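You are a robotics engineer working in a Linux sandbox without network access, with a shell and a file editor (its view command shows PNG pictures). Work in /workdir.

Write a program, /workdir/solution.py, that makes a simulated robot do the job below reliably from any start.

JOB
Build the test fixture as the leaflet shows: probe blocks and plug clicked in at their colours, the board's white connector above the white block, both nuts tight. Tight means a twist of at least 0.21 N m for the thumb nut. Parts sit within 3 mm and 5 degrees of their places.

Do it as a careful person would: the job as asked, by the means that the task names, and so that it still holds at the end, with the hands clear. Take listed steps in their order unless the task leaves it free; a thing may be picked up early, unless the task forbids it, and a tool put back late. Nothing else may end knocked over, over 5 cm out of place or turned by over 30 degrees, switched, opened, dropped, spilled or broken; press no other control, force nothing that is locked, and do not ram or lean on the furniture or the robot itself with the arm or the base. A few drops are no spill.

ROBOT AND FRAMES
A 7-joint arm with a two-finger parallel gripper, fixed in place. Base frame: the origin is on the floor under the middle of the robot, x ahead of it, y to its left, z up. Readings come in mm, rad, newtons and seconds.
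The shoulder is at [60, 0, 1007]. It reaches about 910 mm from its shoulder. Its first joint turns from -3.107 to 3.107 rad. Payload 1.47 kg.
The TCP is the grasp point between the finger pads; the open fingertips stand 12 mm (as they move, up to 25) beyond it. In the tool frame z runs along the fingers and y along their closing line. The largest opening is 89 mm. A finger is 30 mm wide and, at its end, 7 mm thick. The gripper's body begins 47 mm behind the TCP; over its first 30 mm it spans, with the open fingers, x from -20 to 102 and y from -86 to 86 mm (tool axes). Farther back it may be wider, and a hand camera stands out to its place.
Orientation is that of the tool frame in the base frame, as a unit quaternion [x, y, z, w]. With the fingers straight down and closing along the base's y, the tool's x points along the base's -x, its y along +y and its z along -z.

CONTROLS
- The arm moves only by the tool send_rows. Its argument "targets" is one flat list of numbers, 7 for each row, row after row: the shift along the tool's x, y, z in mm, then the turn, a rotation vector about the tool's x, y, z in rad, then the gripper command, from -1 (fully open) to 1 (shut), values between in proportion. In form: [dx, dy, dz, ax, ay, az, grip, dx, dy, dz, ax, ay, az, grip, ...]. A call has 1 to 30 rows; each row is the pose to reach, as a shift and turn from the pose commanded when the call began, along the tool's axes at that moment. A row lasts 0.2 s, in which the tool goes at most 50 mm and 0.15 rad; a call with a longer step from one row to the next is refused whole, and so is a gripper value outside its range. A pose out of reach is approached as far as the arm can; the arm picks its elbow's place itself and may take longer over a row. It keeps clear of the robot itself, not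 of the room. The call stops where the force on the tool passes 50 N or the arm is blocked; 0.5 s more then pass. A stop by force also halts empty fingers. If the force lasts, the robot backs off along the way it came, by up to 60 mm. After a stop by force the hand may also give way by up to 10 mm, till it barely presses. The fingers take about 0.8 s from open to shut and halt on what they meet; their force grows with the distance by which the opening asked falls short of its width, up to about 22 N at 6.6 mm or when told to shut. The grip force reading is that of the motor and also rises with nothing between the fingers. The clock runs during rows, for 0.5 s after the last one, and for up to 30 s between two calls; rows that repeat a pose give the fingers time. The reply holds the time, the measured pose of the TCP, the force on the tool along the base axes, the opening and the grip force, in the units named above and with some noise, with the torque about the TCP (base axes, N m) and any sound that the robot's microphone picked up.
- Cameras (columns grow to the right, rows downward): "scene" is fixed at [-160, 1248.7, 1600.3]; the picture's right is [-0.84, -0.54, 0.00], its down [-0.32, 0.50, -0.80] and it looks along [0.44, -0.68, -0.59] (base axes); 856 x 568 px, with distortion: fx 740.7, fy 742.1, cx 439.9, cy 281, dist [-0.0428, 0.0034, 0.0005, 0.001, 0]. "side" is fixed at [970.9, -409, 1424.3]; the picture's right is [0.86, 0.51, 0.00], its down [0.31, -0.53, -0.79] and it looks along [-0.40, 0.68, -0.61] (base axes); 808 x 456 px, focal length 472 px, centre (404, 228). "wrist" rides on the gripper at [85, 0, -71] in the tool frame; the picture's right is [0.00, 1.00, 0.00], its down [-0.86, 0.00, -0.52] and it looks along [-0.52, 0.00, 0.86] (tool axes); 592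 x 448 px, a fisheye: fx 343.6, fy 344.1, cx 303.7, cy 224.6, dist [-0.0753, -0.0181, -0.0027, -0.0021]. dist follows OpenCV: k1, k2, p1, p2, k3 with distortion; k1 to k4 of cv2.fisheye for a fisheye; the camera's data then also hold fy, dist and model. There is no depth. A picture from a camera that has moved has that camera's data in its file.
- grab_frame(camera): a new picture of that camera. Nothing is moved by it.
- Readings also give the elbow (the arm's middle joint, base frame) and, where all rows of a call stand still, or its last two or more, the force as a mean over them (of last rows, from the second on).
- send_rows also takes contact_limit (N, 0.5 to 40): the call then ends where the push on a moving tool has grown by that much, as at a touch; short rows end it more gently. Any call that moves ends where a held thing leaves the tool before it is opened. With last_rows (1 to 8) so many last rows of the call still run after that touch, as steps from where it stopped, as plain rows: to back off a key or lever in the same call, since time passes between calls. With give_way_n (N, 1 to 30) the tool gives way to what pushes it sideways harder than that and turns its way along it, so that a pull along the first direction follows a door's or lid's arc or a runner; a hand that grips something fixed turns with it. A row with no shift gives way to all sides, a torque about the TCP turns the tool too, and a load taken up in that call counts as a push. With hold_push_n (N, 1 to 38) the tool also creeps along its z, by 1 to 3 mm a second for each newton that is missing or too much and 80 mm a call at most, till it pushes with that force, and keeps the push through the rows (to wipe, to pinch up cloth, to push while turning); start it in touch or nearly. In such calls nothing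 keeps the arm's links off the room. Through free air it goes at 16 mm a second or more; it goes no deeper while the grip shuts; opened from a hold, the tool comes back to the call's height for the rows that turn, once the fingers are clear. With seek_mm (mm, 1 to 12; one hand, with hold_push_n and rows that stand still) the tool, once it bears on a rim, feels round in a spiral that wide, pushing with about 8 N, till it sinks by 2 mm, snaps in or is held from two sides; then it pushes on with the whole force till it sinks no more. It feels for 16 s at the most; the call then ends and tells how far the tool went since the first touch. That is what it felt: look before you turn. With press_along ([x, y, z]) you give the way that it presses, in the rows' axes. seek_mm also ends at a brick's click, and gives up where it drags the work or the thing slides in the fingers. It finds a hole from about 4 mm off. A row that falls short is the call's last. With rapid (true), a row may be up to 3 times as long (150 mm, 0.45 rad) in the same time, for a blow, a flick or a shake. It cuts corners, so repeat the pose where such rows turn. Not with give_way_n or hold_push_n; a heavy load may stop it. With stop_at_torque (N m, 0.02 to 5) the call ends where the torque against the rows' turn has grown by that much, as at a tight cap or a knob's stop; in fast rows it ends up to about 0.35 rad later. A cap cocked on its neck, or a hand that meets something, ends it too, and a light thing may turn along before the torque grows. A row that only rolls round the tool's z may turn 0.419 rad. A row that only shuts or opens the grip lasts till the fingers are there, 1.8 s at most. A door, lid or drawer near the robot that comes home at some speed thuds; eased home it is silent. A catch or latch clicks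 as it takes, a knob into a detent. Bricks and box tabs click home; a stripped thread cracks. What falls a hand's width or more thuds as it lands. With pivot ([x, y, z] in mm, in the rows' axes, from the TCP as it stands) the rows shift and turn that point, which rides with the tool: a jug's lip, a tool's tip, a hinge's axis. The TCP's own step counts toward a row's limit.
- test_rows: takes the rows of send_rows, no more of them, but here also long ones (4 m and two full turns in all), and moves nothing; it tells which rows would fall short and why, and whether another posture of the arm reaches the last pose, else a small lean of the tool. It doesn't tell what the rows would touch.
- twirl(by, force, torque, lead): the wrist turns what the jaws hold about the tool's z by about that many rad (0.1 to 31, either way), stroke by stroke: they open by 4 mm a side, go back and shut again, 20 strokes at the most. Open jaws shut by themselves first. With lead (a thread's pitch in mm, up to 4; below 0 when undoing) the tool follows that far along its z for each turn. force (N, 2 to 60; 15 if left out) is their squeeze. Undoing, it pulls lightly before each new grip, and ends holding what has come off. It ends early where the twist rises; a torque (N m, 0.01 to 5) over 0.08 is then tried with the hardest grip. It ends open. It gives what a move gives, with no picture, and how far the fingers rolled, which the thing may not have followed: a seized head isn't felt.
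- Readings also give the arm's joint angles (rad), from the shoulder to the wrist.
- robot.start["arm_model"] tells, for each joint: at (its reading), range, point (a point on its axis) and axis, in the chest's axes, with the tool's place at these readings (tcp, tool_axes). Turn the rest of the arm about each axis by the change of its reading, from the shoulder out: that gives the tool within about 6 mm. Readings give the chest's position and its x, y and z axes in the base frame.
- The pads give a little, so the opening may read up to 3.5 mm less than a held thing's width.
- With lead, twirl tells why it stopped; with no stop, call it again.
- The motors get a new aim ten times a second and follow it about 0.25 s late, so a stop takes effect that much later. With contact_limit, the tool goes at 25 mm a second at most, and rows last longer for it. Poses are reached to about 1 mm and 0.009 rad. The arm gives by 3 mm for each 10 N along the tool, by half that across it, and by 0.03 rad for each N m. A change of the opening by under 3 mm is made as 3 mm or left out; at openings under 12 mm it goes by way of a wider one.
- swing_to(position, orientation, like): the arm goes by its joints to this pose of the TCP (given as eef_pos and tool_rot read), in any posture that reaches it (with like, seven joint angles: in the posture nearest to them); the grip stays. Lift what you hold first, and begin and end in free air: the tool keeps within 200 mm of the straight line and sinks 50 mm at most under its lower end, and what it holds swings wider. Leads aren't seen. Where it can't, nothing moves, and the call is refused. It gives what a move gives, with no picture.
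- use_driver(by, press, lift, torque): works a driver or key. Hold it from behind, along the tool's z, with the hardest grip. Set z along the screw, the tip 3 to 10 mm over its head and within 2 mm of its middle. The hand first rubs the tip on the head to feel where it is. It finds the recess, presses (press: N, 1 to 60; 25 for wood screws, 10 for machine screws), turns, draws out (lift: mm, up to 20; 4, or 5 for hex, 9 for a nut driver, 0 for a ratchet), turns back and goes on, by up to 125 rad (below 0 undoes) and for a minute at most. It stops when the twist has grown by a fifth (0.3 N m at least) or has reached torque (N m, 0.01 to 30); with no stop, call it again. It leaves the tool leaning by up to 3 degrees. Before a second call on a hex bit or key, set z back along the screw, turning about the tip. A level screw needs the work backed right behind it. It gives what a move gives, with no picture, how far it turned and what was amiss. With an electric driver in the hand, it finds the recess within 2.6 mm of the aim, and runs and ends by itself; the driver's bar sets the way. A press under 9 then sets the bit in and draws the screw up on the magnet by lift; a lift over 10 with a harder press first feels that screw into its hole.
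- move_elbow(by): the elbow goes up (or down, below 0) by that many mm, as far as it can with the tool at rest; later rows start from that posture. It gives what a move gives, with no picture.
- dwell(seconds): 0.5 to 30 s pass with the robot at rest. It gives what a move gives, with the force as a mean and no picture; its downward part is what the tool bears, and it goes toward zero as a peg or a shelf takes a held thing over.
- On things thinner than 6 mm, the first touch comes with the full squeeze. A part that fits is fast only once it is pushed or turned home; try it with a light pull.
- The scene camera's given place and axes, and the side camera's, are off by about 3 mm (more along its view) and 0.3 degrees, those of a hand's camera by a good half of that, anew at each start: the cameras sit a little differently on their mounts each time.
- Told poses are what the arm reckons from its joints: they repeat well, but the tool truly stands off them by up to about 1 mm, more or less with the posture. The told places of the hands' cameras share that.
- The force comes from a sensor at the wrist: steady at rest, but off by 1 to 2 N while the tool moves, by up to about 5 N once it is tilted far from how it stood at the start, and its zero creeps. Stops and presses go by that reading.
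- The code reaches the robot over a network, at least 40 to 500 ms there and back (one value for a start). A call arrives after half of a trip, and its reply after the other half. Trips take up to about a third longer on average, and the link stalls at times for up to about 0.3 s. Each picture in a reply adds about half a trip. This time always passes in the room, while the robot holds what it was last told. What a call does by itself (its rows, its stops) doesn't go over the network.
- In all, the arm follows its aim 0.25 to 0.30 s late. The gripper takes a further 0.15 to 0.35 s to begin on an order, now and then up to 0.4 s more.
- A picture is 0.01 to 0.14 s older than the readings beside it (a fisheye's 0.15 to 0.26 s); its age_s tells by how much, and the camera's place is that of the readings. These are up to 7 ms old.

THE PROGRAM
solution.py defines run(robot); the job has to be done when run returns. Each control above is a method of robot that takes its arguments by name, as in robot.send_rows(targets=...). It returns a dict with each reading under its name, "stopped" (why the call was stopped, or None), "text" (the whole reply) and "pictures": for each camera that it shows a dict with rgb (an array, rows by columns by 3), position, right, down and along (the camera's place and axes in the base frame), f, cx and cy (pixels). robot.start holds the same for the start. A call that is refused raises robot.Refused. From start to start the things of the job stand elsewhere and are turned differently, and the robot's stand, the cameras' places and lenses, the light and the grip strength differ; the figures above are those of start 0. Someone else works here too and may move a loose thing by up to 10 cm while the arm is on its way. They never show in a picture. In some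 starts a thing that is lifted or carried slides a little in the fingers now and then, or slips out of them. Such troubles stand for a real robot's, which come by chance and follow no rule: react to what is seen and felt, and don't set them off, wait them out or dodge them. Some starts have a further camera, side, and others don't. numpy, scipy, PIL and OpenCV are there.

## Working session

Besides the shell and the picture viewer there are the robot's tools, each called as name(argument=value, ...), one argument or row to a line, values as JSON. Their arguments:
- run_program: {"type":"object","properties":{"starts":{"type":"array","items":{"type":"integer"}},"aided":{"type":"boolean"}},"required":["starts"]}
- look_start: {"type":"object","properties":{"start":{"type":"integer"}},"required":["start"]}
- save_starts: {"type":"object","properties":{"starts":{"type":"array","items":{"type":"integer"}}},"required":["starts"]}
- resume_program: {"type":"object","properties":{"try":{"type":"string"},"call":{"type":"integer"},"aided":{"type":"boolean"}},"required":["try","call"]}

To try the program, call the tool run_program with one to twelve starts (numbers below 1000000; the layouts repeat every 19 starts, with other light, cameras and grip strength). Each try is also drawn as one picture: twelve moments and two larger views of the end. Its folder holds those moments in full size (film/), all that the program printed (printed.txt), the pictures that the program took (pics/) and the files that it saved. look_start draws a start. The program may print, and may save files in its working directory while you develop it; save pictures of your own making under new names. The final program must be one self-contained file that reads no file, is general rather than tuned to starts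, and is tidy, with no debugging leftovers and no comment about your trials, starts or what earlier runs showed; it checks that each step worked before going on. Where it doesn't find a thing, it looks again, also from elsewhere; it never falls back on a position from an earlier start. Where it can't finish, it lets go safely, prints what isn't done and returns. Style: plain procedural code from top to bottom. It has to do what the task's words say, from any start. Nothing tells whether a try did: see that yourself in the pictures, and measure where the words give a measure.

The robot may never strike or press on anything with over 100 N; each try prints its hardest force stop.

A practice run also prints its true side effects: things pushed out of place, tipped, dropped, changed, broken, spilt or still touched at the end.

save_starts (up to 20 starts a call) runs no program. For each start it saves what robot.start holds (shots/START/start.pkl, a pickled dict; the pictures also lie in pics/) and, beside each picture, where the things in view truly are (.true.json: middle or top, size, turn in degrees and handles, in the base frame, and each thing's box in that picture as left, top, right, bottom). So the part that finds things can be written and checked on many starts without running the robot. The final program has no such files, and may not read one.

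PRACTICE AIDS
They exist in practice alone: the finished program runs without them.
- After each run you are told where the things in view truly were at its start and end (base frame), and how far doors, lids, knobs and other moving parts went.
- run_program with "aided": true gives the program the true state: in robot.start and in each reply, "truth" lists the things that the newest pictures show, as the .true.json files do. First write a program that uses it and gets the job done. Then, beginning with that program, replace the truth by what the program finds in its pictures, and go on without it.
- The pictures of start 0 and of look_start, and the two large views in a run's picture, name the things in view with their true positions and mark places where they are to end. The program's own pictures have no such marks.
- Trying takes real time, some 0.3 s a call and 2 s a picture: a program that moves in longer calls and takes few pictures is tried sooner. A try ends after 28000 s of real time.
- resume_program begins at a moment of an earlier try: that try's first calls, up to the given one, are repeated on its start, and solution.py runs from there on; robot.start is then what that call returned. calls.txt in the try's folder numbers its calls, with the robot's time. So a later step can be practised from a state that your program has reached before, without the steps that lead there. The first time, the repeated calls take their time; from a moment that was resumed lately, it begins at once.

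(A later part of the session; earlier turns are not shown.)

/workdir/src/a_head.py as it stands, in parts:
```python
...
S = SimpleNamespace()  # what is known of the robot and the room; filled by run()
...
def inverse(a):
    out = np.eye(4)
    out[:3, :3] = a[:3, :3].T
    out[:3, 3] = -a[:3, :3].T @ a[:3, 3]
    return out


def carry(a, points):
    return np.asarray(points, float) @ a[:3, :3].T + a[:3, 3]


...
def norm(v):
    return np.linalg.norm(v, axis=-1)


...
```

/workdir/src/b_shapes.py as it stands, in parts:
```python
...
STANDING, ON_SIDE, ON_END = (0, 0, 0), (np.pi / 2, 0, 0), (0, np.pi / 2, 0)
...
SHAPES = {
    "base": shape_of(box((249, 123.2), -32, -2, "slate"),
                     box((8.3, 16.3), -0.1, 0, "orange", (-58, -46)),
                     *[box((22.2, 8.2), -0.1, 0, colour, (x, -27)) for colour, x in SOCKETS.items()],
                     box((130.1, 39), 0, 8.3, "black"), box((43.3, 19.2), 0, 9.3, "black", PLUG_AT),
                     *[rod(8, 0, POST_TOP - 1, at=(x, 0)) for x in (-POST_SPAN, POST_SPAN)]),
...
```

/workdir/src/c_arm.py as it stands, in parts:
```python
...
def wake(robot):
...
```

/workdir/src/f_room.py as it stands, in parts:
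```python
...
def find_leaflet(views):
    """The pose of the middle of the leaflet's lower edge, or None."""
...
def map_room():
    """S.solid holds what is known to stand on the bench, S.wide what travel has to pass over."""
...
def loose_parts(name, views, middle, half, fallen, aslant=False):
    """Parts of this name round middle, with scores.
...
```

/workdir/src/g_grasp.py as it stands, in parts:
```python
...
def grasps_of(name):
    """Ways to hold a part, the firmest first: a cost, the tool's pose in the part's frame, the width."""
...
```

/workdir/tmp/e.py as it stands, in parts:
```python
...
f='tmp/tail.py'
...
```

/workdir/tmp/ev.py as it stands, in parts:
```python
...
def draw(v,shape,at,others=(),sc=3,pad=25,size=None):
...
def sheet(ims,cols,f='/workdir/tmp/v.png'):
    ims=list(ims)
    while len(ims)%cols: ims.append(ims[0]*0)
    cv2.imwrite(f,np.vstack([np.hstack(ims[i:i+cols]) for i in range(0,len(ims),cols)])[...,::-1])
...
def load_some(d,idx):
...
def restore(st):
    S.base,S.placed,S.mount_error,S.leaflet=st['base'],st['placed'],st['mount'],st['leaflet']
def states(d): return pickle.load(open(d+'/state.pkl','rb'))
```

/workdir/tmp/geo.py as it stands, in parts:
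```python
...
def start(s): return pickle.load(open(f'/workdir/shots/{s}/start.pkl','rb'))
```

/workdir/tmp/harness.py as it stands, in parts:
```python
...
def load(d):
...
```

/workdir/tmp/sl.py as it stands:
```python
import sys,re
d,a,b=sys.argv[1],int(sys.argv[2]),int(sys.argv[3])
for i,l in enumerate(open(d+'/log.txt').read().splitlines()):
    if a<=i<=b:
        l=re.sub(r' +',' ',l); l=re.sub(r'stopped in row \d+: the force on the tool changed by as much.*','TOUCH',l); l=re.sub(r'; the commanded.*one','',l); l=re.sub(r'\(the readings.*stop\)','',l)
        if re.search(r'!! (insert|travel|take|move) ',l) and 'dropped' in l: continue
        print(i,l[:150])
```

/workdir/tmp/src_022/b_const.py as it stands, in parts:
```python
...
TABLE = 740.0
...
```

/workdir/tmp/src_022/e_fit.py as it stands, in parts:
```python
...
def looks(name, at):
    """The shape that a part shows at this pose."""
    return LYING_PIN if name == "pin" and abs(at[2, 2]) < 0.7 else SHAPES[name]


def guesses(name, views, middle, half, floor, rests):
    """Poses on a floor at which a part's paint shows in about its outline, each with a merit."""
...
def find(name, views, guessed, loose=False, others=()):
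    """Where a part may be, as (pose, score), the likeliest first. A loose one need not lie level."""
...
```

run_program(
  starts=[97,98,99,106,107,109,110,111,112,113],
  aided=true,
)

```text
start 97: the program ran to its end; ended at 1214 s after 634 calls; force stops 0; side effects: none; picture: runs/023_start97/film.png
truly, at the start (base frame, mm): fixture base middle [525.0, 343.0, 805.0], turned 73.0 degrees; brown carrier plate middle [665.0, 114.0, 756.0], turned -45.0 degrees; sample board middle [757.0, 225.0, 758.0], turned 34.0 degrees; clear pressure plate middle [326.0, 633.0, 757.0], turned -45.0 degrees; short brass spacer middle [154.0, 596.0, 751.0], turned 78.0 degrees; long black spacer middle [427.0, 654.0, 760.0], turned 41.0 degrees; locating pin middle [307.0, 440.0, 752.0], turned 102.0 degrees; short brass spacer middle [230.0, 391.0, 751.0], turned -71.0 degrees; long black spacer middle [242.0, 280.0, 760.0], turned 144.0 degrees; locating pin middle [143.0, 637.0, 752.0], turned -170.0 degrees; red probe block middle [135.0, 427.0, 759.0], turned -67.0 degrees; yellow probe block middle [270.0, 338.0, 759.0], turned 60.0 degrees; blue probe block middle [96.0, 671.0, 759.0], turned 102.0 degrees; white probe block middle [354.0, 413.0, 759.0], turned -33.0 degrees; orange coding plug middle [440.0, 137.0, 753.0], turned 123.0 degrees; thumb nut middle [571.0, 13.0, 748.0], turned -2.0 degrees
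truly, at the end (base frame, mm): fixture base middle [525.0, 343.0, 805.0], turned 73.0 degrees; brown carrier plate middle [526.0, 343.0, 798.0], turned 72.0 degrees; sample board middle [525.0, 343.0, 824.0], turned 73.0 degrees; clear pressure plate middle [525.0, 344.0, 833.0], turned -107.0 degrees; short brass spacer middle [493.0, 240.0, 783.0], turned 42.0 degrees; long black spacer middle [558.0, 447.0, 822.0], turned 21.0 degrees; locating pin middle [550.0, 421.0, 807.0], turned 114.0 degrees; short brass spacer middle [558.0, 446.0, 783.0], turned -14.0 degrees; long black spacer middle [492.0, 240.0, 822.0], turned 111.0 degrees; locating pin middle [501.0, 265.0, 807.0], turned -172.0 degrees; red probe block middle [510.0, 294.0, 793.0], turned -107.0 degrees; yellow probe block middle [520.0, 327.0, 793.0], turned 72.0 degrees; blue probe block middle [530.0, 359.0, 793.0], turned -108.0 degrees; white probe block middle [541.0, 392.0, 793.0], turned -107.0 degrees; orange coding plug middle [543.0, 245.0, 787.0], turned 72.0 degrees; thumb nut middle [493.0, 240.0, 858.0], turned 2.0 degrees
The fixture is built and both nuts are tight.
calls 634 pics 92 time 1213.8 real 1174

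start 98: the program ran to its end; ended at 1485 s after 677 calls; force stops 0; side effects: none; picture: runs/023_start98/film.png
truly, at the start (base frame, mm): fixture base middle [473.0, -259.0, 805.0], turned 97.0 degrees; brown carrier plate middle [436.0, -538.0, 756.0], turned -93.0 degrees; sample board middle [590.0, -550.0, 760.0], turned -106.0 degrees; clear pressure plate middle [613.0, 47.0, 757.0], turned 82.0 degrees; short brass spacer middle [445.0, 216.0, 751.0], turned 31.0 degrees; long black spacer middle [281.0, -248.0, 760.0], turned -6.0 degrees; locating pin middle [344.0, -366.0, 752.0], turned 130.0 degrees; short brass spacer middle [599.0, -161.0, 751.0], turned -34.0 degrees; long black spacer middle [492.0, 54.0, 766.0], turned 169.0 degrees; locating pin middle [511.0, 232.0, 752.0], turned -158.0 degrees; red probe block middle [415.0, -75.0, 759.0], turned -27.0 degrees; yellow probe block middle [345.0, -210.0, 759.0], turned 71.0 degrees; blue probe block middle [343.0, 129.0, 759.0], turned 116.0 degrees; white probe block middle [349.0, -47.0, 759.0], turned 11.0 degrees; orange coding plug middle [307.0, -478.0, 753.0], turned 130.0 degrees; thumb nut middle [363.0, -589.0, 748.0], turned -89.0 degrees
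truly, at the end (base frame, mm): fixture base middle [473.0, -259.0, 805.0], turned 97.0 degrees; brown carrier plate middle [473.0, -260.0, 798.0], turned -83.0 degrees; sample board middle [473.0, -259.0, 824.0], turned 97.0 degrees; clear pressure plate middle [473.0, -260.0, 833.0], turned -83.0 degrees; short brass spacer middle [460.0, -152.0, 783.0], turned 2.0 degrees; long black spacer middle [486.0, -367.0, 822.0], turned -1.0 degrees; locating pin middle [463.0, -178.0, 807.0], turned 108.0 degrees; short brass spacer middle [486.0, -367.0, 783.0], turned -30.0 degrees; long black spacer middle [460.0, -152.0, 822.0], turned 133.0 degrees; locating pin middle [483.0, -341.0, 807.0], turned 86.0 degrees; red probe block middle [479.0, -310.0, 793.0], turned 97.0 degrees; yellow probe block middle [475.0, -276.0, 793.0], turned -83.0 degrees; blue probe block middle [471.0, -242.0, 793.0], turned 97.0 degrees; white probe block middle [466.0, -209.0, 793.0], turned -83.0 degrees; orange coding plug middle [529.0, -341.0, 787.0], turned 97.0 degrees; thumb nut middle [486.0, -366.0, 858.0], turned -96.0 degrees
the plug is no longer where it was; trying again
The fixture is built and both nuts are tight.
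calls 677 pics 100 time 1484.8 real 1366

start 99: the program did not end by itself; ended at 712 s after 483 calls; force stops 0; side effects: none; picture: runs/023_start99/film.png
truly, at the start (base frame, mm): fixture base middle [650.0, 69.0, 805.0], turned 44.0 degrees; brown carrier plate middle [807.0, -98.0, 756.0], turned -45.0 degrees; sample board middle [892.0, 29.0, 758.0], turned -133.0 degrees; clear pressure plate middle [461.0, 403.0, 757.0], turned -49.0 degrees; short brass spacer middle [639.0, 322.0, 751.0], turned -105.0 degrees; long black spacer middle [589.0, 252.0, 760.0], turned -127.0 degrees; locating pin middle [677.0, 246.0, 752.0], turned -82.0 degrees; short brass spacer middle [612.0, 352.0, 751.0], turned 106.0 degrees; long black spacer middle [327.0, 284.0, 760.0], turned -48.0 degrees; locating pin middle [531.0, 93.0, 752.0], turned 56.0 degrees; red probe block middle [308.0, 203.0, 759.0], turned 173.0 degrees; yellow probe block middle [386.0, 170.0, 759.0], turned 151.0 degrees; blue probe block middle [201.0, 381.0, 759.0], turned 17.0 degrees; white probe block middle [411.0, 266.0, 759.0], turned -49.0 degrees; orange coding plug middle [656.0, -149.0, 753.0], turned -19.0 degrees; thumb nut middle [712.0, -98.0, 748.0], turned -133.0 degrees
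truly, at the end (base frame, mm): fixture base middle [650.0, 69.0, 805.0], turned 44.0 degrees; brown carrier plate middle [650.0, 69.0, 798.0], turned 44.0 degrees; sample board middle [892.0, 30.0, 758.0], turned -133.0 degrees; clear pressure plate middle [461.0, 403.0, 757.0], turned -49.0 degrees; short brass spacer middle [727.0, 144.0, 783.0], turned 37.0 degrees; long black spacer middle [589.0, 252.0, 760.0], turned -127.0 degrees; locating pin middle [591.0, 12.0, 807.0], turned -55.0 degrees; short brass spacer middle [573.0, -6.0, 783.0], turned 74.0 degrees; long black spacer middle [327.0, 284.0, 760.0], turned -48.0 degrees; locating pin middle [709.0, 126.0, 807.0], turned 85.0 degrees; red probe block middle [613.0, 33.0, 793.0], turned -136.0 degrees; yellow probe block middle [638.0, 57.0, 793.0], turned -136.0 degrees; blue probe block middle [662.0, 81.0, 793.0], turned -136.0 degrees; white probe block middle [686.0, 104.0, 793.0], turned 44.0 degrees; orange coding plug middle [619.0, -26.0, 787.0], turned -136.0 degrees; thumb nut middle [712.0, -98.0, 748.0], turned -133.0 degrees
the white block is no longer where it was; trying again
the board slipped out of the fingers; trying again

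start 106: the program ran to its end; ended at 1309 s after 656 calls; force stops 0; side effects: none; picture: runs/023_start106/film.png
truly, at the start (base frame, mm): fixture base middle [498.0, 190.0, 805.0], turned 36.0 degrees; brown carrier plate middle [681.0, 41.0, 752.0], turned -55.0 degrees; sample board middle [800.0, 107.0, 764.0], turned -45.0 degrees; clear pressure plate middle [462.0, 499.0, 757.0], turned 147.0 degrees; short brass spacer middle [205.0, 469.0, 751.0], turned -108.0 degrees; long black spacer middle [216.0, 561.0, 760.0], turned -139.0 degrees; locating pin middle [230.0, 595.0, 752.0], turned 133.0 degrees; short brass spacer middle [280.0, 649.0, 751.0], turned -23.0 degrees; long black spacer middle [507.0, 575.0, 760.0], turned 47.0 degrees; locating pin middle [345.0, 365.0, 752.0], turned -160.0 degrees; red probe block middle [232.0, 379.0, 759.0], turned -87.0 degrees; yellow probe block middle [460.0, 335.0, 759.0], turned -37.0 degrees; blue probe block middle [311.0, 420.0, 759.0], turned 78.0 degrees; white probe block middle [372.0, 306.0, 759.0], turned -165.0 degrees; orange coding plug middle [565.0, 11.0, 753.0], turned -151.0 degrees; thumb nut middle [602.0, -59.0, 748.0], turned 147.0 degrees
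truly, at the end (base frame, mm): fixture base middle [498.0, 190.0, 805.0], turned 36.0 degrees; brown carrier plate middle [498.0, 190.0, 798.0], turned 35.0 degrees; sample board middle [498.0, 190.0, 824.0], turned 36.0 degrees; clear pressure plate middle [498.0, 190.0, 833.0], turned -145.0 degrees; short brass spacer middle [586.0, 252.0, 783.0], turned -162.0 degrees; long black spacer middle [410.0, 127.0, 822.0], turned 166.0 degrees; short brass spacer middle [410.0, 127.0, 783.0], turned -167.0 degrees; long black spacer middle [585.0, 253.0, 822.0], turned -23.0 degrees; red probe block middle [456.0, 160.0, 793.0], turned -144.0 degrees; yellow probe block middle [484.0, 180.0, 793.0], turned -145.0 degrees; blue probe block middle [512.0, 200.0, 793.0], turned -144.0 degrees; white probe block middle [539.0, 219.0, 793.0], turned 36.0 degrees; orange coding plug middle [453.0, 101.0, 787.0], turned -144.0 degrees; thumb nut middle [410.0, 127.0, 858.0], turned 144.0 degrees; thumb nut middle [586.0, 253.0, 858.0], turned 68.0 degrees
the yellow block is no longer where it was; trying again
The fixture is built and both nuts are tight.
calls 656 pics 97 time 1309.2 real 1329

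start 107: the program ran to its end; ended at 1365 s after 659 calls; force stops 0; side effects: none; picture: runs/023_start107/film.png
truly, at the start (base frame, mm): fixture base middle [506.0, 429.0, 805.0], turned -54.0 degrees; brown carrier plate middle [609.0, 83.0, 750.0], turned -34.0 degrees; sample board middle [694.0, 213.0, 764.0], turned -45.0 degrees; clear pressure plate middle [380.0, 701.0, 757.0], turned -133.0 degrees; short brass spacer middle [82.0, 500.0, 751.0], turned 81.0 degrees; long black spacer middle [39.0, 623.0, 760.0], turned -117.0 degrees; locating pin middle [195.0, 344.0, 752.0], turned 166.0 degrees; short brass spacer middle [247.0, 671.0, 751.0], turned -53.0 degrees; long black spacer middle [217.0, 700.0, 760.0], turned 112.0 degrees; locating pin middle [375.0, 342.0, 752.0], turned -147.0 degrees; red probe block middle [154.0, 439.0, 759.0], turned 180.0 degrees; yellow probe block middle [242.0, 317.0, 759.0], turned 39.0 degrees; blue probe block middle [112.0, 549.0, 759.0], turned 1.0 degrees; white probe block middle [269.0, 401.0, 759.0], turned 129.0 degrees; orange coding plug middle [359.0, 225.0, 753.0], turned -89.0 degrees; thumb nut middle [459.0, 183.0, 748.0], turned -11.0 degrees
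truly, at the end (base frame, mm): fixture base middle [506.0, 429.0, 805.0], turned -54.0 degrees; brown carrier plate middle [506.0, 429.0, 798.0], turned 126.0 degrees; sample board middle [505.0, 428.0, 824.0], turned -54.0 degrees; clear pressure plate middle [506.0, 429.0, 833.0], turned -54.0 degrees; short brass spacer middle [442.0, 515.0, 783.0], turned -152.0 degrees; long black spacer middle [442.0, 515.0, 822.0], turned -150.0 degrees; locating pin middle [457.0, 495.0, 807.0], turned -143.0 degrees; long black spacer middle [570.0, 341.0, 822.0], turned 72.0 degrees; locating pin middle [554.0, 362.0, 807.0], turned -66.0 degrees; red probe block middle [476.0, 470.0, 793.0], turned 126.0 degrees; yellow probe block middle [496.0, 442.0, 793.0], turned -54.0 degrees; blue probe block middle [516.0, 415.0, 793.0], turned 126.0 degrees; white probe block middle [536.0, 387.0, 793.0], turned 126.0 degrees; orange coding plug middle [417.0, 472.0, 787.0], turned 126.0 degrees; thumb nut middle [570.0, 341.0, 858.0], turned -34.0 degrees; thumb nut middle [442.0, 516.0, 858.0], turned -82.0 degrees
the brass spacer slipped out of the fingers; trying again
The fixture is built and both nuts are tight.
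calls 659 pics 98 time 1364.7 real 1272

start 109: the program did not end by itself; ended at 536 s after 348 calls; force stops 0; side effects: none; picture: runs/023_start109/film.png
truly, at the start (base frame, mm): fixture base middle [447.0, -221.0, 805.0], turned -176.0 degrees; brown carrier plate middle [451.0, -440.0, 756.0], turned -90.0 degrees; sample board middle [576.0, -431.0, 763.0], turned -108.0 degrees; clear pressure plate middle [651.0, 230.0, 757.0], turned 103.0 degrees; short brass spacer middle [639.0, -22.0, 751.0], turned 12.0 degrees; long black spacer middle [562.0, 135.0, 760.0], turned 44.0 degrees; locating pin middle [312.0, 52.0, 752.0], turned 45.0 degrees; short brass spacer middle [332.0, 266.0, 751.0], turned -140.0 degrees; long black spacer middle [378.0, -81.0, 760.0], turned -96.0 degrees; locating pin middle [431.0, 308.0, 752.0], turned 163.0 degrees; red probe block middle [550.0, 87.0, 759.0], turned 107.0 degrees; yellow probe block middle [365.0, 71.0, 759.0], turned 102.0 degrees; blue probe block middle [308.0, 141.0, 759.0], turned -175.0 degrees; white probe block middle [554.0, -42.0, 759.0], turned 9.0 degrees; orange coding plug middle [277.0, -326.0, 753.0], turned -133.0 degrees; thumb nut middle [358.0, -417.0, 748.0], turned 127.0 degrees
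truly, at the end (base frame, mm): fixture base middle [447.0, -221.0, 805.0], turned -176.0 degrees; brown carrier plate middle [447.0, -222.0, 798.0], turned 4.0 degrees; sample board middle [576.0, -431.0, 763.0], turned -108.0 degrees; clear pressure plate middle [651.0, 230.0, 757.0], turned 103.0 degrees; short brass spacer middle [555.0, -214.0, 783.0], turned 42.0 degrees; long black spacer middle [562.0, 135.0, 760.0], turned 44.0 degrees; locating pin middle [312.0, 52.0, 752.0], turned 45.0 degrees; short brass spacer middle [340.0, -229.0, 783.0], turned 149.0 degrees; long black spacer middle [378.0, -81.0, 760.0], turned -96.0 degrees; locating pin middle [431.0, 308.0, 752.0], turned 163.0 degrees; red probe block middle [498.0, -217.0, 793.0], turned 4.0 degrees; yellow probe block middle [464.0, -220.0, 793.0], turned -176.0 degrees; blue probe block middle [430.0, -222.0, 793.0], turned -176.0 degrees; white probe block middle [396.0, -225.0, 793.0], turned 4.0 degrees; orange coding plug middle [531.0, -169.0, 787.0], turned 4.0 degrees; thumb nut middle [358.0, -417.0, 748.0], turned 127.0 degrees

start 110: the program ran to its end; ended at 1477 s after 884 calls; force stops 0; side effects: none; picture: runs/023_start110/film.png
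truly, at the start (base frame, mm): fixture base middle [478.0, 386.0, 805.0], turned 19.0 degrees; brown carrier plate middle [665.0, 114.0, 756.0], turned -45.0 degrees; sample board middle [767.0, 150.0, 763.0], turned 117.0 degrees; clear pressure plate middle [395.0, 751.0, 757.0], turned -95.0 degrees; short brass spacer middle [418.0, 558.0, 751.0], turned 11.0 degrees; long black spacer middle [298.0, 441.0, 760.0], turned -46.0 degrees; locating pin middle [378.0, 547.0, 752.0], turned 59.0 degrees; short brass spacer middle [119.0, 439.0, 751.0], turned -126.0 degrees; long black spacer middle [182.0, 547.0, 760.0], turned 151.0 degrees; locating pin middle [383.0, 187.0, 752.0], turned -124.0 degrees; red probe block middle [208.0, 497.0, 759.0], turned -46.0 degrees; yellow probe block middle [201.0, 386.0, 759.0], turned 99.0 degrees; blue probe block middle [128.0, 632.0, 759.0], turned -157.0 degrees; white probe block middle [260.0, 415.0, 759.0], turned 125.0 degrees; orange coding plug middle [484.0, 173.0, 753.0], turned -33.0 degrees; thumb nut middle [526.0, 77.0, 748.0], turned 26.0 degrees
truly, at the end (base frame, mm): fixture base middle [478.0, 386.0, 805.0], turned 19.0 degrees; brown carrier plate middle [665.0, 114.0, 756.0], turned -45.0 degrees; sample board middle [767.0, 150.0, 763.0], turned 117.0 degrees; clear pressure plate middle [395.0, 751.0, 757.0], turned -95.0 degrees; short brass spacer middle [418.0, 558.0, 751.0], turned 11.0 degrees; long black spacer middle [298.0, 441.0, 760.0], turned -46.0 degrees; locating pin middle [378.0, 547.0, 752.0], turned 59.0 degrees; short brass spacer middle [119.0, 439.0, 751.0], turned -126.0 degrees; long black spacer middle [182.0, 547.0, 760.0], turned 151.0 degrees; locating pin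 middle [383.0, 187.0, 752.0], turned -124.0 degrees; red probe block middle [430.0, 370.0, 793.0], turned -162.0 degrees; yellow probe block middle [462.0, 381.0, 793.0], turned 19.0 degrees; blue probe block middle [494.0, 392.0, 793.0], turned 19.0 degrees; white probe block middle [482.0, 636.0, 757.0], turned 153.0 degrees; orange coding plug middle [409.0, 314.0, 787.0], turned -161.0 degrees; thumb nut middle [526.0, 77.0, 748.0], turned 26.0 degrees
the fingers met something on the way to the white block; trying again
the white block slipped out of the fingers; trying again
no way to grip the white block was found; trying again
no way to grip the white block was found; trying again
no way to grip the white block was found; trying again
no way to grip the white block was found; trying again
no way to grip the white block was found; trying again
no way to grip the white block was found; trying again
Stopped: no way to grip the white block was found. Not done: white block, brass spacer, brass spacer, carrier, pin, pin, board, black spacer, black spacer, clear plate, nut, nut
calls 884 pics 244 time 1476.6 real 1423

start 111: the program ran to its end; ended at 1463 s after 661 calls; force stops 0; side effects: none; picture: runs/023_start111/film.png
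truly, at the start (base frame, mm): fixture base middle [501.0, 337.0, 805.0], turned 149.0 degrees; brown carrier plate middle [665.0, 114.0, 756.0], turned -45.0 degrees; sample board middle [741.0, 185.0, 764.0], turned 130.0 degrees; clear pressure plate middle [340.0, 643.0, 757.0], turned 132.0 degrees; short brass spacer middle [282.0, 392.0, 751.0], turned 114.0 degrees; long black spacer middle [126.0, 518.0, 760.0], turned 162.0 degrees; locating pin middle [326.0, 336.0, 752.0], turned -7.0 degrees; short brass spacer middle [76.0, 567.0, 751.0], turned -8.0 degrees; long black spacer middle [218.0, 595.0, 766.0], turned 120.0 degrees; locating pin middle [449.0, 511.0, 752.0], turned -136.0 degrees; red probe block middle [155.0, 452.0, 759.0], turned -27.0 degrees; yellow probe block middle [371.0, 238.0, 759.0], turned 48.0 degrees; blue probe block middle [184.0, 560.0, 759.0], turned 134.0 degrees; white probe block middle [238.0, 440.0, 759.0], turned 143.0 degrees; orange coding plug middle [440.0, 197.0, 753.0], turned -103.0 degrees; thumb nut middle [674.0, -9.0, 748.0], turned 61.0 degrees
truly, at the end (base frame, mm): fixture base middle [501.0, 337.0, 805.0], turned 149.0 degrees; brown carrier plate middle [502.0, 338.0, 798.0], turned -31.0 degrees; sample board middle [502.0, 338.0, 824.0], turned 148.0 degrees; clear pressure plate middle [502.0, 337.0, 833.0], turned -31.0 degrees; short brass spacer middle [594.0, 281.0, 783.0], turned 37.0 degrees; long black spacer middle [593.0, 281.0, 822.0], turned 94.0 degrees; locating pin middle [432.0, 380.0, 807.0], turned -98.0 degrees; short brass spacer middle [409.0, 394.0, 783.0], turned -40.0 degrees; long black spacer middle [409.0, 394.0, 822.0], turned 89.0 degrees; locating pin middle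 [571.0, 295.0, 807.0], turned 148.0 degrees; red probe block middle [545.0, 311.0, 793.0], turned 149.0 degrees; yellow probe block middle [516.0, 329.0, 793.0], turned 148.0 degrees; blue probe block middle [487.0, 346.0, 793.0], turned -31.0 degrees; white probe block middle [458.0, 364.0, 793.0], turned -31.0 degrees; orange coding plug middle [600.0, 331.0, 787.0], turned -32.0 degrees; thumb nut middle [409.0, 394.0, 858.0], turned 72.0 degrees
the red block is no longer where it was; trying again
The fixture is built and both nuts are tight.
calls 661 pics 100 time 1462.7 real 1348

start 112: the program ran to its end; ended at 1527 s after 782 calls; force stops 0; side effects: none; picture: runs/023_start112/film.png
truly, at the start (base frame, mm): fixture base middle [529.0, 219.0, 805.0], turned -138.0 degrees; brown carrier plate middle [661.0, 42.0, 756.0], turned -46.0 degrees; sample board middle [729.0, 107.0, 764.0], turned -45.0 degrees; clear pressure plate middle [391.0, 645.0, 757.0], turned -49.0 degrees; short brass spacer middle [420.0, 270.0, 751.0], turned -132.0 degrees; long black spacer middle [189.0, 290.0, 760.0], turned 46.0 degrees; locating pin middle [220.0, 628.0, 752.0], turned -115.0 degrees; short brass spacer middle [199.0, 676.0, 751.0], turned -113.0 degrees; long black spacer middle [405.0, 480.0, 760.0], turned 7.0 degrees; locating pin middle [124.0, 482.0, 752.0], turned 0.0 degrees; red probe block middle [239.0, 408.0, 759.0], turned 78.0 degrees; yellow probe block middle [326.0, 329.0, 759.0], turned -46.0 degrees; blue probe block middle [168.0, 433.0, 759.0], turned 134.0 degrees; white probe block middle [264.0, 288.0, 759.0], turned 170.0 degrees; orange coding plug middle [486.0, 15.0, 753.0], turned 41.0 degrees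; thumb nut middle [568.0, -29.0, 748.0], turned 148.0 degrees
truly, at the end (base frame, mm): fixture base middle [529.0, 219.0, 805.0], turned -138.0 degrees; brown carrier plate middle [529.0, 219.0, 798.0], turned -138.0 degrees; sample board middle [529.0, 219.0, 824.0], turned -138.0 degrees; clear pressure plate middle [529.0, 219.0, 833.0], turned 42.0 degrees; short brass spacer middle [610.0, 292.0, 783.0], turned 149.0 degrees; long black spacer middle [449.0, 146.0, 822.0], turned 23.0 degrees; locating pin middle [590.0, 274.0, 807.0], turned -152.0 degrees; short brass spacer middle [448.0, 147.0, 783.0], turned -100.0 degrees; long black spacer middle [609.0, 292.0, 822.0], turned -151.0 degrees; red probe block middle [567.0, 253.0, 793.0], turned -138.0 degrees; yellow probe block middle [541.0, 231.0, 793.0], turned 42.0 degrees; blue probe block middle [516.0, 208.0, 793.0], turned 42.0 degrees; white probe block middle [491.0, 185.0, 793.0], turned -138.0 degrees; orange coding plug middle [563.0, 312.0, 787.0], turned -138.0 degrees; thumb nut middle [609.0, 292.0, 858.0], turned 145.0 degrees; thumb nut middle [449.0, 147.0, 858.0], turned -53.0 degrees
the carrier slipped out of the fingers; trying again
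the pin slipped out of the fingers; trying again
the black spacer slipped out of the fingers; trying again
the black spacer slipped out of the fingers; trying again
the clear plate slipped out of the fingers; trying again
The fixture is built and both nuts are tight.
calls 782 pics 126 time 1526.7 real 1386

start 113: the program ran to its end; ended at 1296 s after 647 calls; force stops 0; side effects: none; picture: runs/023_start113/film.png
truly, at the start (base frame, mm): fixture base middle [387.0, -141.0, 805.0], turned 8.0 degrees; brown carrier plate middle [424.0, -408.0, 754.0], turned -92.0 degrees; sample board middle [573.0, -375.0, 760.0], turned 119.0 degrees; clear pressure plate middle [581.0, 268.0, 757.0], turned 88.0 degrees; short brass spacer middle [450.0, 357.0, 751.0], turned -53.0 degrees; long black spacer middle [662.0, -142.0, 760.0], turned -173.0 degrees; locating pin middle [564.0, -110.0, 752.0], turned 166.0 degrees; short brass spacer middle [484.0, -29.0, 751.0], turned 91.0 degrees; long black spacer middle [657.0, 190.0, 760.0], turned -173.0 degrees; locating pin middle [617.0, 108.0, 752.0], turned 127.0 degrees; red probe block middle [426.0, 265.0, 759.0], turned 123.0 degrees; yellow probe block middle [362.0, 3.0, 759.0], turned -44.0 degrees; blue probe block middle [337.0, 300.0, 759.0], turned 81.0 degrees; white probe block middle [329.0, 81.0, 759.0], turned -26.0 degrees; orange coding plug middle [291.0, -269.0, 753.0], turned 141.0 degrees; thumb nut middle [351.0, -305.0, 748.0], turned 27.0 degrees
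truly, at the end (base frame, mm): fixture base middle [387.0, -141.0, 805.0], turned 7.0 degrees; brown carrier plate middle [388.0, -141.0, 798.0], turned 7.0 degrees; sample board middle [387.0, -140.0, 824.0], turned 8.0 degrees; clear pressure plate middle [387.0, -141.0, 833.0], turned 7.0 degrees; short brass spacer middle [280.0, -155.0, 783.0], turned -179.0 degrees; long black spacer middle [494.0, -127.0, 822.0], turned -62.0 degrees; locating pin middle [306.0, -151.0, 807.0], turned -172.0 degrees; short brass spacer middle [494.0, -127.0, 783.0], turned 70.0 degrees; long black spacer middle [280.0, -155.0, 822.0], turned 133.0 degrees; locating pin middle [469.0, -130.0, 807.0], turned 105.0 degrees; red probe block middle [336.0, -148.0, 793.0], turned 7.0 degrees; yellow probe block middle [370.0, -143.0, 793.0], turned 7.0 degrees; blue probe block middle [404.0, -139.0, 793.0], turned -172.0 degrees; white probe block middle [437.0, -134.0, 793.0], turned -173.0 degrees; orange coding plug middle [306.0, -198.0, 787.0], turned -173.0 degrees; thumb nut middle [280.0, -155.0, 858.0], turned 11.0 degrees
The fixture is built and both nuts are tight.
calls 647 pics 95 time 1295.7 real 1258
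```

```bash
cd /workdir; for s in 99 109; do ls runs/023_start$s; tail -3 runs/023_start$s/calls.txt | cut -c1-200; tail -5 runs/023_start$s/printed.txt | cut -c1-200; tail -12 runs/023_start$s/log.txt | sed 's/  */ /g' | cut -c1-150; done; dmesg 2>/dev/null | tail -5; free -m
```

```text
calls.txt
film
film.png
log.txt
meta.pkl
pics
printed.txt
solution.py
state.pkl
481 709.5 s send_rows
482 709.6 s grab_frame
483 712.0 s send_rows
the white block is no longer where it was; trying again
the board slipped out of the fingers; trying again
[436 630s] plan cost 5.6 w 22/38 tip [-0. -0. 6.] lean 60 spin -0.8 t 20.8
[436 630s] plan None
[436 630s] STAGE 1
[441 658s] refit [ 0.01 -0.13 0.03] err [-0.5 0.26 -0.14] tilt 14/14 dyaw 0.1 hover 0.68
[443 662s] feel left 0.6 F [0. 0.5 0.2] w 38.0 
[445 665s] !! reply None stopped in row 3: the held thing left the tool; the commanded pose is now the measured one [879.3, 41.2, 811.6]
[445 665s] !! move the board slipped out of the fingers
[445 665s] !! take the board slipped out of the fingers
[453 674s] look [650. 69.] 2
[459 681s] look [879. 41.] 2
[459 681s] located board [891.91 29.99 758.11] err [-0.09 -0.01 0.11] tilt 14/14 dyaw 0.3 fallen
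[459 681s] plan None
calls.txt
film
film.png
log.txt
meta.pkl
pics
printed.txt
solution.py
state.pkl
346 531.4 s send_rows
347 531.6 s grab_frame
348 536.4 s send_rows
[307 476s] == done brass spacer
[315 485s] look [ 451. -440.] 2
[315 485s] located carrier [ 450.67 -440.2 756.02] err [-0.33 -0.2 0.02] tilt 1/0 dyaw -0.1 
[315 485s] plan cost 1.6 w 56/72 tip [-10. 0. -7.] lean 0 spin -0.7 t 0.8
[324 496s] refit [-0.11 -0.02 -0.06] err [-0.44 -0.23 -0.04] tilt 0/0 dyaw -0.1 hover 0.71
[326 501s] feel left 0.1 F [-0.6 -0.2 -0.2] w 71.7 
[328 504s] taken F [-0.1 -0.2 -1.4] w 56.0 
[334 512s] inhand err [-0.66 0.19 -0.37] tilt 0/0 dyaw 0.1 
[340 521s] feel left -0.4 part [ 0.7 -0.09 93.56] F [-0.1 0. -1.4] w 56.0 
[341 525s] feel left 1.6 part [-0.06 0.46 26.06] F [-0.1 0.1 -0.1] w 56.0 stopped in row 18: the force on the tool changed by as much as was asked; th
[347 531s] seen 0.75 [-0.5 -0.34 0.13] [-0. -0. 0.] err [-0.09 0.42 0.01] tilt 0/0 dyaw 0.1 
[347 531s] == done carrier
               total        used        free      shared  buff/cache   available
Mem:            3984         341        3664          13         205        3643
Swap:              0           0           0
```

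```bash
cd /workdir; grep -n 'located board' runs/023_start99/log.txt | head -1; python tmp/sl.py runs/023_start99 112 124; python tmp/sl.py runs/023_start110 45 70; cat > tmp/t37.py <<'E'
exec(open('/workdir/tmp/ev.py').read())
ims=[]
for d,name,k in (('runs/023_start99','board',0),('runs/023_start110','white block',-1)):
    st=[s for s in states(d) if s['what']=='located' and s['name']==name][k]; restore(st)
    D=load_some(d,[st['pic']-1,st['pic']]); print(st['part'],S.leaflet[:3,3],carry(inverse(S.leaflet),st['part'][:3,3]))
    ims.append(draw(D[0]['v'],looks(name,st['part']),st['part'],size=500,pad=110))
sheet(ims,2)
E
python tmp/t37.py
```

```text
116:[406 593s] located board [891.5   29.39 757.82] err [-0.5   0.39 -0.18] tilt 14/14 dyaw 0.2 
112 [400 586s] seen 0.43 [ 0.25 0.13 -0.59] [-0. 0. 0.] err [-0.1 -0.17 0. ] tilt 0/0 dyaw 0.0 
113 [400 586s] == done pin
114 [406 593s] look [892. 29.] 2
115 [406 593s] located board [891.5 29.39 757.82] err [-0.5 0.39 -0.18] tilt 14/14 dyaw 0.2 
116 [406 593s] plan None
117 [436 630s] survey 9
118 [436 630s] free spot [245.9 466. 740. ]
119 [436 630s] plan cost 5.6 w 22/38 tip [-0. -0. 6.] lean 60 spin -0.8 t 20.8
120 [436 630s] plan None
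121 [436 630s] STAGE 1
122 [441 658s] refit [ 0.01 -0.13 0.03] err [-0.5 0.26 -0.14] tilt 14/14 dyaw 0.1 hover 0.68
123 [443 662s] feel left 0.6 F [0. 0.5 0.2] w 38.0 
124 [445 665s] !! reply None stopped in row 3: the held thing left the tool [879.3, 41.2, 811.6]
45 [189 341s] refit [ 0.33 -0.43 0.41] err [ 0.29 -1.17 0.55] tilt 0/0 dyaw -0.5 hover 0.93
46 [191 345s] feel left 17.0 F [-1. -0.4 1.9] w 49.9 TOUCH
47 [191 345s] !! take the fingers met something on the way to the white block
48 [199 356s] look [260. 414.] 2
49 [199 356s] located white block [259.76 414.47 759.13] err [-0.24 -0.53 0.13] tilt 0/0 dyaw -0.3 fallen
50 [199 356s] plan cost 3.4 w 34/42 tip [ 0. 0. -8.] lean 0 spin -2.1 t 0.4
51 [207 370s] refit [0.11 0.29 0.17] err [-0.14 -0.24 0.3 ] tilt 0/0 dyaw -0.3 hover 0.95
52 [209 375s] feel left 0.4 F [-0.3 -0.3 -0.3] w 42.0 
53 [211 378s] taken F [-0.5 0.1 -0.4] w 34.1 
54 [213 386s] !! travel the white block slipped out of the fingers
55 [213 386s] !! insert the white block slipped out of the fingers
56 [220 397s] look [500. 409.] 2
57 [227 407s] look [356. 469.] 2
58 [234 418s] look [196. 624.] 2
59 [242 427s] look [347. 473.] 2
60 [249 437s] look [355. 466.] 2
61 [256 447s] look [201. 620.] 2
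62 [284 485s] survey 8
63 [290 499s] look [488. 625.] 2
64 [290 499s] located white block [481.75 636.6 757.19] err [-0.25 0.6 0.19] tilt 90/90 dyaw 1.9 fallen
65 [290 499s] plan None
66 [321 545s] survey 9
67 [321 545s] free spot [ 62. 598. 740.]
68 [321 545s] plan None
69 [321 545s] plan None
70 [321 545s] !! plan_move no way to grip the white block was found
[[ -0.68   0.71   0.18 891.5 ]
 [ -0.73  -0.66  -0.16  29.39]
 [  0.    -0.24   0.97 757.82]
 [  0.     0.     0.     1.  ]] [697.71 355.09 740.  ] [374.95 -55.25  17.82]
[[  0.89  -0.     0.45 481.99]
 [ -0.45  -0.     0.89 636.4 ]
 [ -0.    -1.    -0.   757.22]
 [  0.     0.     0.     1.  ]] [640.26 442.95 740.  ] [-248.25   29.     17.22]
```

View /workdir/tmp/v.png

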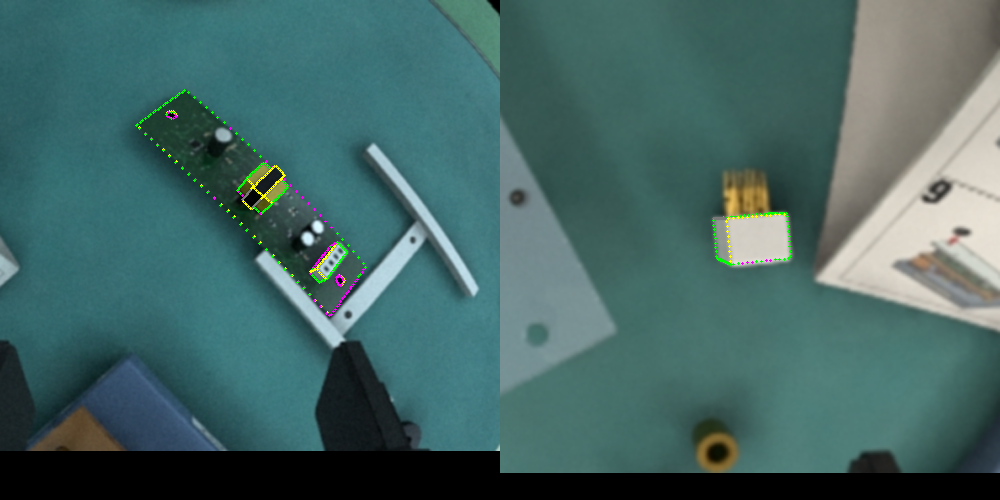

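```bash
cd /workdir; python tmp/sl.py runs/023_start110 42 45; python tmp/logs.py runs/023_start{97,98,106,107,111,112,113} | grep -v 'twirl\|press part' | cut -c1-170; cat > tmp/t38.py <<'E'
exec(open('/workdir/tmp/ev.py').read())
d='runs/023_start110'; st=[x for x in states(d) if x['what']=='hover' and x['name']=='white block'][0]; restore(st)
x=load_some(d,[st['pic']])[0]; print(S.tool)
print([(t['name'],carry(inverse(S.tool),t['centre']).round()) for t in x['truth'] if norm(np.array(t['centre'][:2])-st['part'][:2,3])<130])
cv2.imwrite('tmp/v.png',x['c']['rgb'][...,::-1])
E
python tmp/t38.py
```

```text
42 [182 331s] look [260. 414.] 2
43 [182 331s] located white block [259.96 414.26 759.15] err [-0.04 -0.74 0.15] tilt 0/0 dyaw -0.4 
44 [182 331s] plan cost 3.0 w 34/50 tip [-0. -0. -6.5] lean 8 spin 1.0 t 0.7
45 [189 341s] refit [ 0.33 -0.43 0.41] err [ 0.29 -1.17 0.55] tilt 0/0 dyaw -0.5 hover 0.93
runs/023_start97 [632 1210s] == done nut presses 7 inhand 16
   nut: [581 994s] tighten None
   nut: [632 1210s] tighten None
runs/023_start98 [674 1480s] == done nut presses 12 inhand 16
   plug: [73 120s] !! take the plug is no longer where it was
   brass spacer: [264 486s] inhand err [-0.43 0.65 2.16] tilt 0/1 dyaw 0.0 
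   clear plate: [553 970s] inhand err [-0.08 0.45 4.64] tilt 0/0 dyaw -0.1 SLID [-2.72 0.3 4.13] [ 0.24 0.25 -0.01] err [-0.71 3.09 0.5 ] tilt 0/0 dyaw -0.1
   nut: [622 1236s] tighten None
   nut: [674 1480s] tighten None
runs/023_start106 [653 1305s] == done nut presses 7 inhand 16
   yellow block: [123 193s] !! take the yellow block is no longer where it was
   nut: [602 1054s] tighten None
   nut: [653 1305s] tighten None
runs/023_start107 [656 1360s] == done nut presses 9 inhand 16
   brass spacer: [237 402s] !! reply None stopped in row 1: the held thing left the tool
   brass spacer: [237 402s] !! move the brass spacer slipped out of the fingers
   brass spacer: [237 402s] !! travel the brass spacer slipped out of the fingers
   brass spacer: [237 402s] !! insert the brass spacer slipped out of the fingers
   brass spacer: [250 419s] plan cost 6.3 w 18/34 tip [0. 0. 1.5] lean 60 spin 1.5 t 4.9
   nut: [605 1135s] tighten None
   nut: [656 1360s] tighten None
runs/023_start111 [657 1456s] == done nut presses 10 inhand 16
   red block: [96 175s] !! take the red block is no longer where it was
   nut: [571 1012s] refit [-0.01 -0.04 0.02] err [-33.58 53.66 -0.03] tilt 0/0 dyaw 0.0 hover 0.93
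   nut: [609 1226s] tighten None
   nut: [657 1456s] tighten None
runs/023_start112 [779 1522s] == done nut presses 7 inhand 16
   carrier: [318 532s] !! reply None stopped in row 2: the held thing left the tool
   carrier: [318 532s] !! move the carrier slipped out of the fingers
   carrier: [318 532s] !! travel the carrier slipped out of the fingers
   carrier: [318 532s] !! insert the carrier slipped out of the fingers
   pin: [378 626s] !! reply None stopped in row 8: the held thing left the tool
   pin: [378 626s] !! travel the pin slipped out of the fingers
   pin: [378 626s] !! insert the pin slipped out of the fingers
   black spacer: [508 817s] !! reply thud stopped in row 7: the held thing left the tool
   black spacer: [508 817s] !! travel the black spacer slipped out of the fingers
   black spacer: [508 817s] !! insert the black spacer slipped out of the fingers
   black spacer: [573 912s] !! reply None stopped in row 6: the held thing left the tool
   black spacer: [573 912s] !! travel the black spacer slipped out of the fingers
   black spacer: [573 912s] !! insert the black spacer slipped out of the fingers
   clear plate: [637 1004s] !! reply None stopped in row 1: the held thing left the tool
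   clear plate: [637 1004s] !! move the clear plate slipped out of the fingers
   clear plate: [637 1004s] !! travel the clear plate slipped out of the fingers
   clear plate: [637 1004s] !! insert the clear plate slipped out of the fingers
   nut: [728 1298s] tighten None
runs/023_start113 [645 1292s] == done nut presses 8 inhand 16
   nut: [591 1063s] tighten None
   nut: [645 1292s] tighten None
brass spacer  seen min (0.64, 0.7) maxoff 1.1 hover min 0.73
carrier       seen min (0.74, 0.2) maxoff 1.0 hover min 0.68
pin           seen min (0.26, 0.3) maxoff 1.3 hover min 0.95
board         seen min (0.63, 0.3) maxoff 0.7 hover min 0.41
black spacer  seen min (0.48, 0.4) maxoff 0.9 hover min 0.58
clear plate   seen min (0.83, 0.4) maxoff 0.9 hover min 0.86
nut           seen min (0.53, 0.6) maxoff 1.0 hover min 0.87
[[ -0.56   0.82   0.08 258.6 ]
 [  0.82   0.57  -0.11 416.5 ]
 [ -0.13   0.    -0.99 821.5 ]
 [  0.     0.     0.     1.  ]]
[('long black spacer', array([ 6., 46., 61.])), ('white probe block', array([ 6.,  0., 62.]))]
```

View /workdir/tmp/v.png

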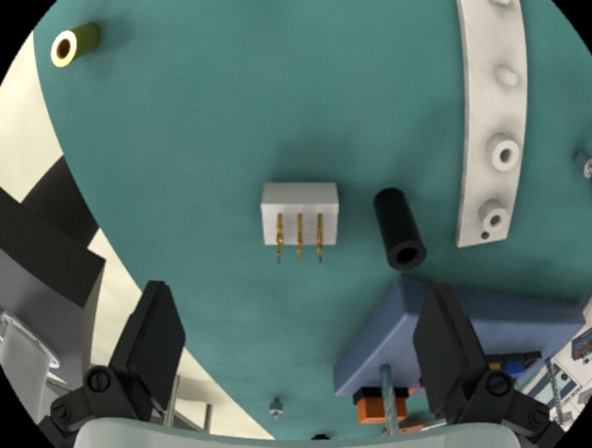

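```bash
cd /workdir; cat > tmp/t39.py <<'E'
import resource
exec(open('/workdir/tmp/ev.py').read())
from geo import start
def rss(t): print(t,resource.getrusage(resource.RUSAGE_SELF).ru_maxrss//1024,'MB',f'{time.process_time():.1f}s')
wake(SimpleNamespace(start=start(0))); survey=lambda s:0; rss('start')
d='runs/023_start109'; meta=pickle.load(open(d+'/meta.pkl','rb')); idx=[i for i,m in enumerate(meta) if m['tag']=='survey' and m['cam']=='wrist']
S.survey=[x['v'] for x in load_some(d,idx)]; rss(f'{len(idx)} views')
st=states(d)[0]; restore(st); find_leaflet(S.survey); rss('leaflet'); map_room()
print(find("base", S.survey, guesses("base", S.survey, S.shoulder, 950, TABLE, [STANDING]))[0][1]); rss('base')
for n in SHAPES:
    if n!='base': f=loose_parts(n,S.survey,S.shoulder,950,False); print(n,[round(float(s),2) for a,s in f[:3]],end=' '); rss('')
for n in SHAPES: n=='base' or grasps_of(n)
rss('grasps')
E
python tmp/t39.py
```

```text
start 88 MB 0.6s
11 views 240 MB 1.1s
leaflet 347 MB 4.3s
0.8712202972890929
base 347 MB 6.7s
plug [0.8, 0.38, 0.35]  427 MB 7.7s
red block [0.94, 0.45, 0.37]  432 MB 8.6s
yellow block [0.97, 0.55, 0.48]  437 MB 9.5s
blue block [0.87]  444 MB 10.3s
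white block [0.96, 0.61, 0.54]  447 MB 11.2s
brass spacer [0.96, 0.93, 0.61]  453 MB 12.5s
carrier [0.76]  453 MB 13.0s
pin [0.88, 0.86, 0.69]  460 MB 13.9s
board [0.82, 0.23, 0.19]  460 MB 14.7s
black spacer [0.99, 0.94, 0.58]  532 MB 16.0s
clear plate [0.96]  532 MB 16.5s
nut [0.98, 0.97, 0.4]  532 MB 17.1s
grasps 532 MB 21.9s
```

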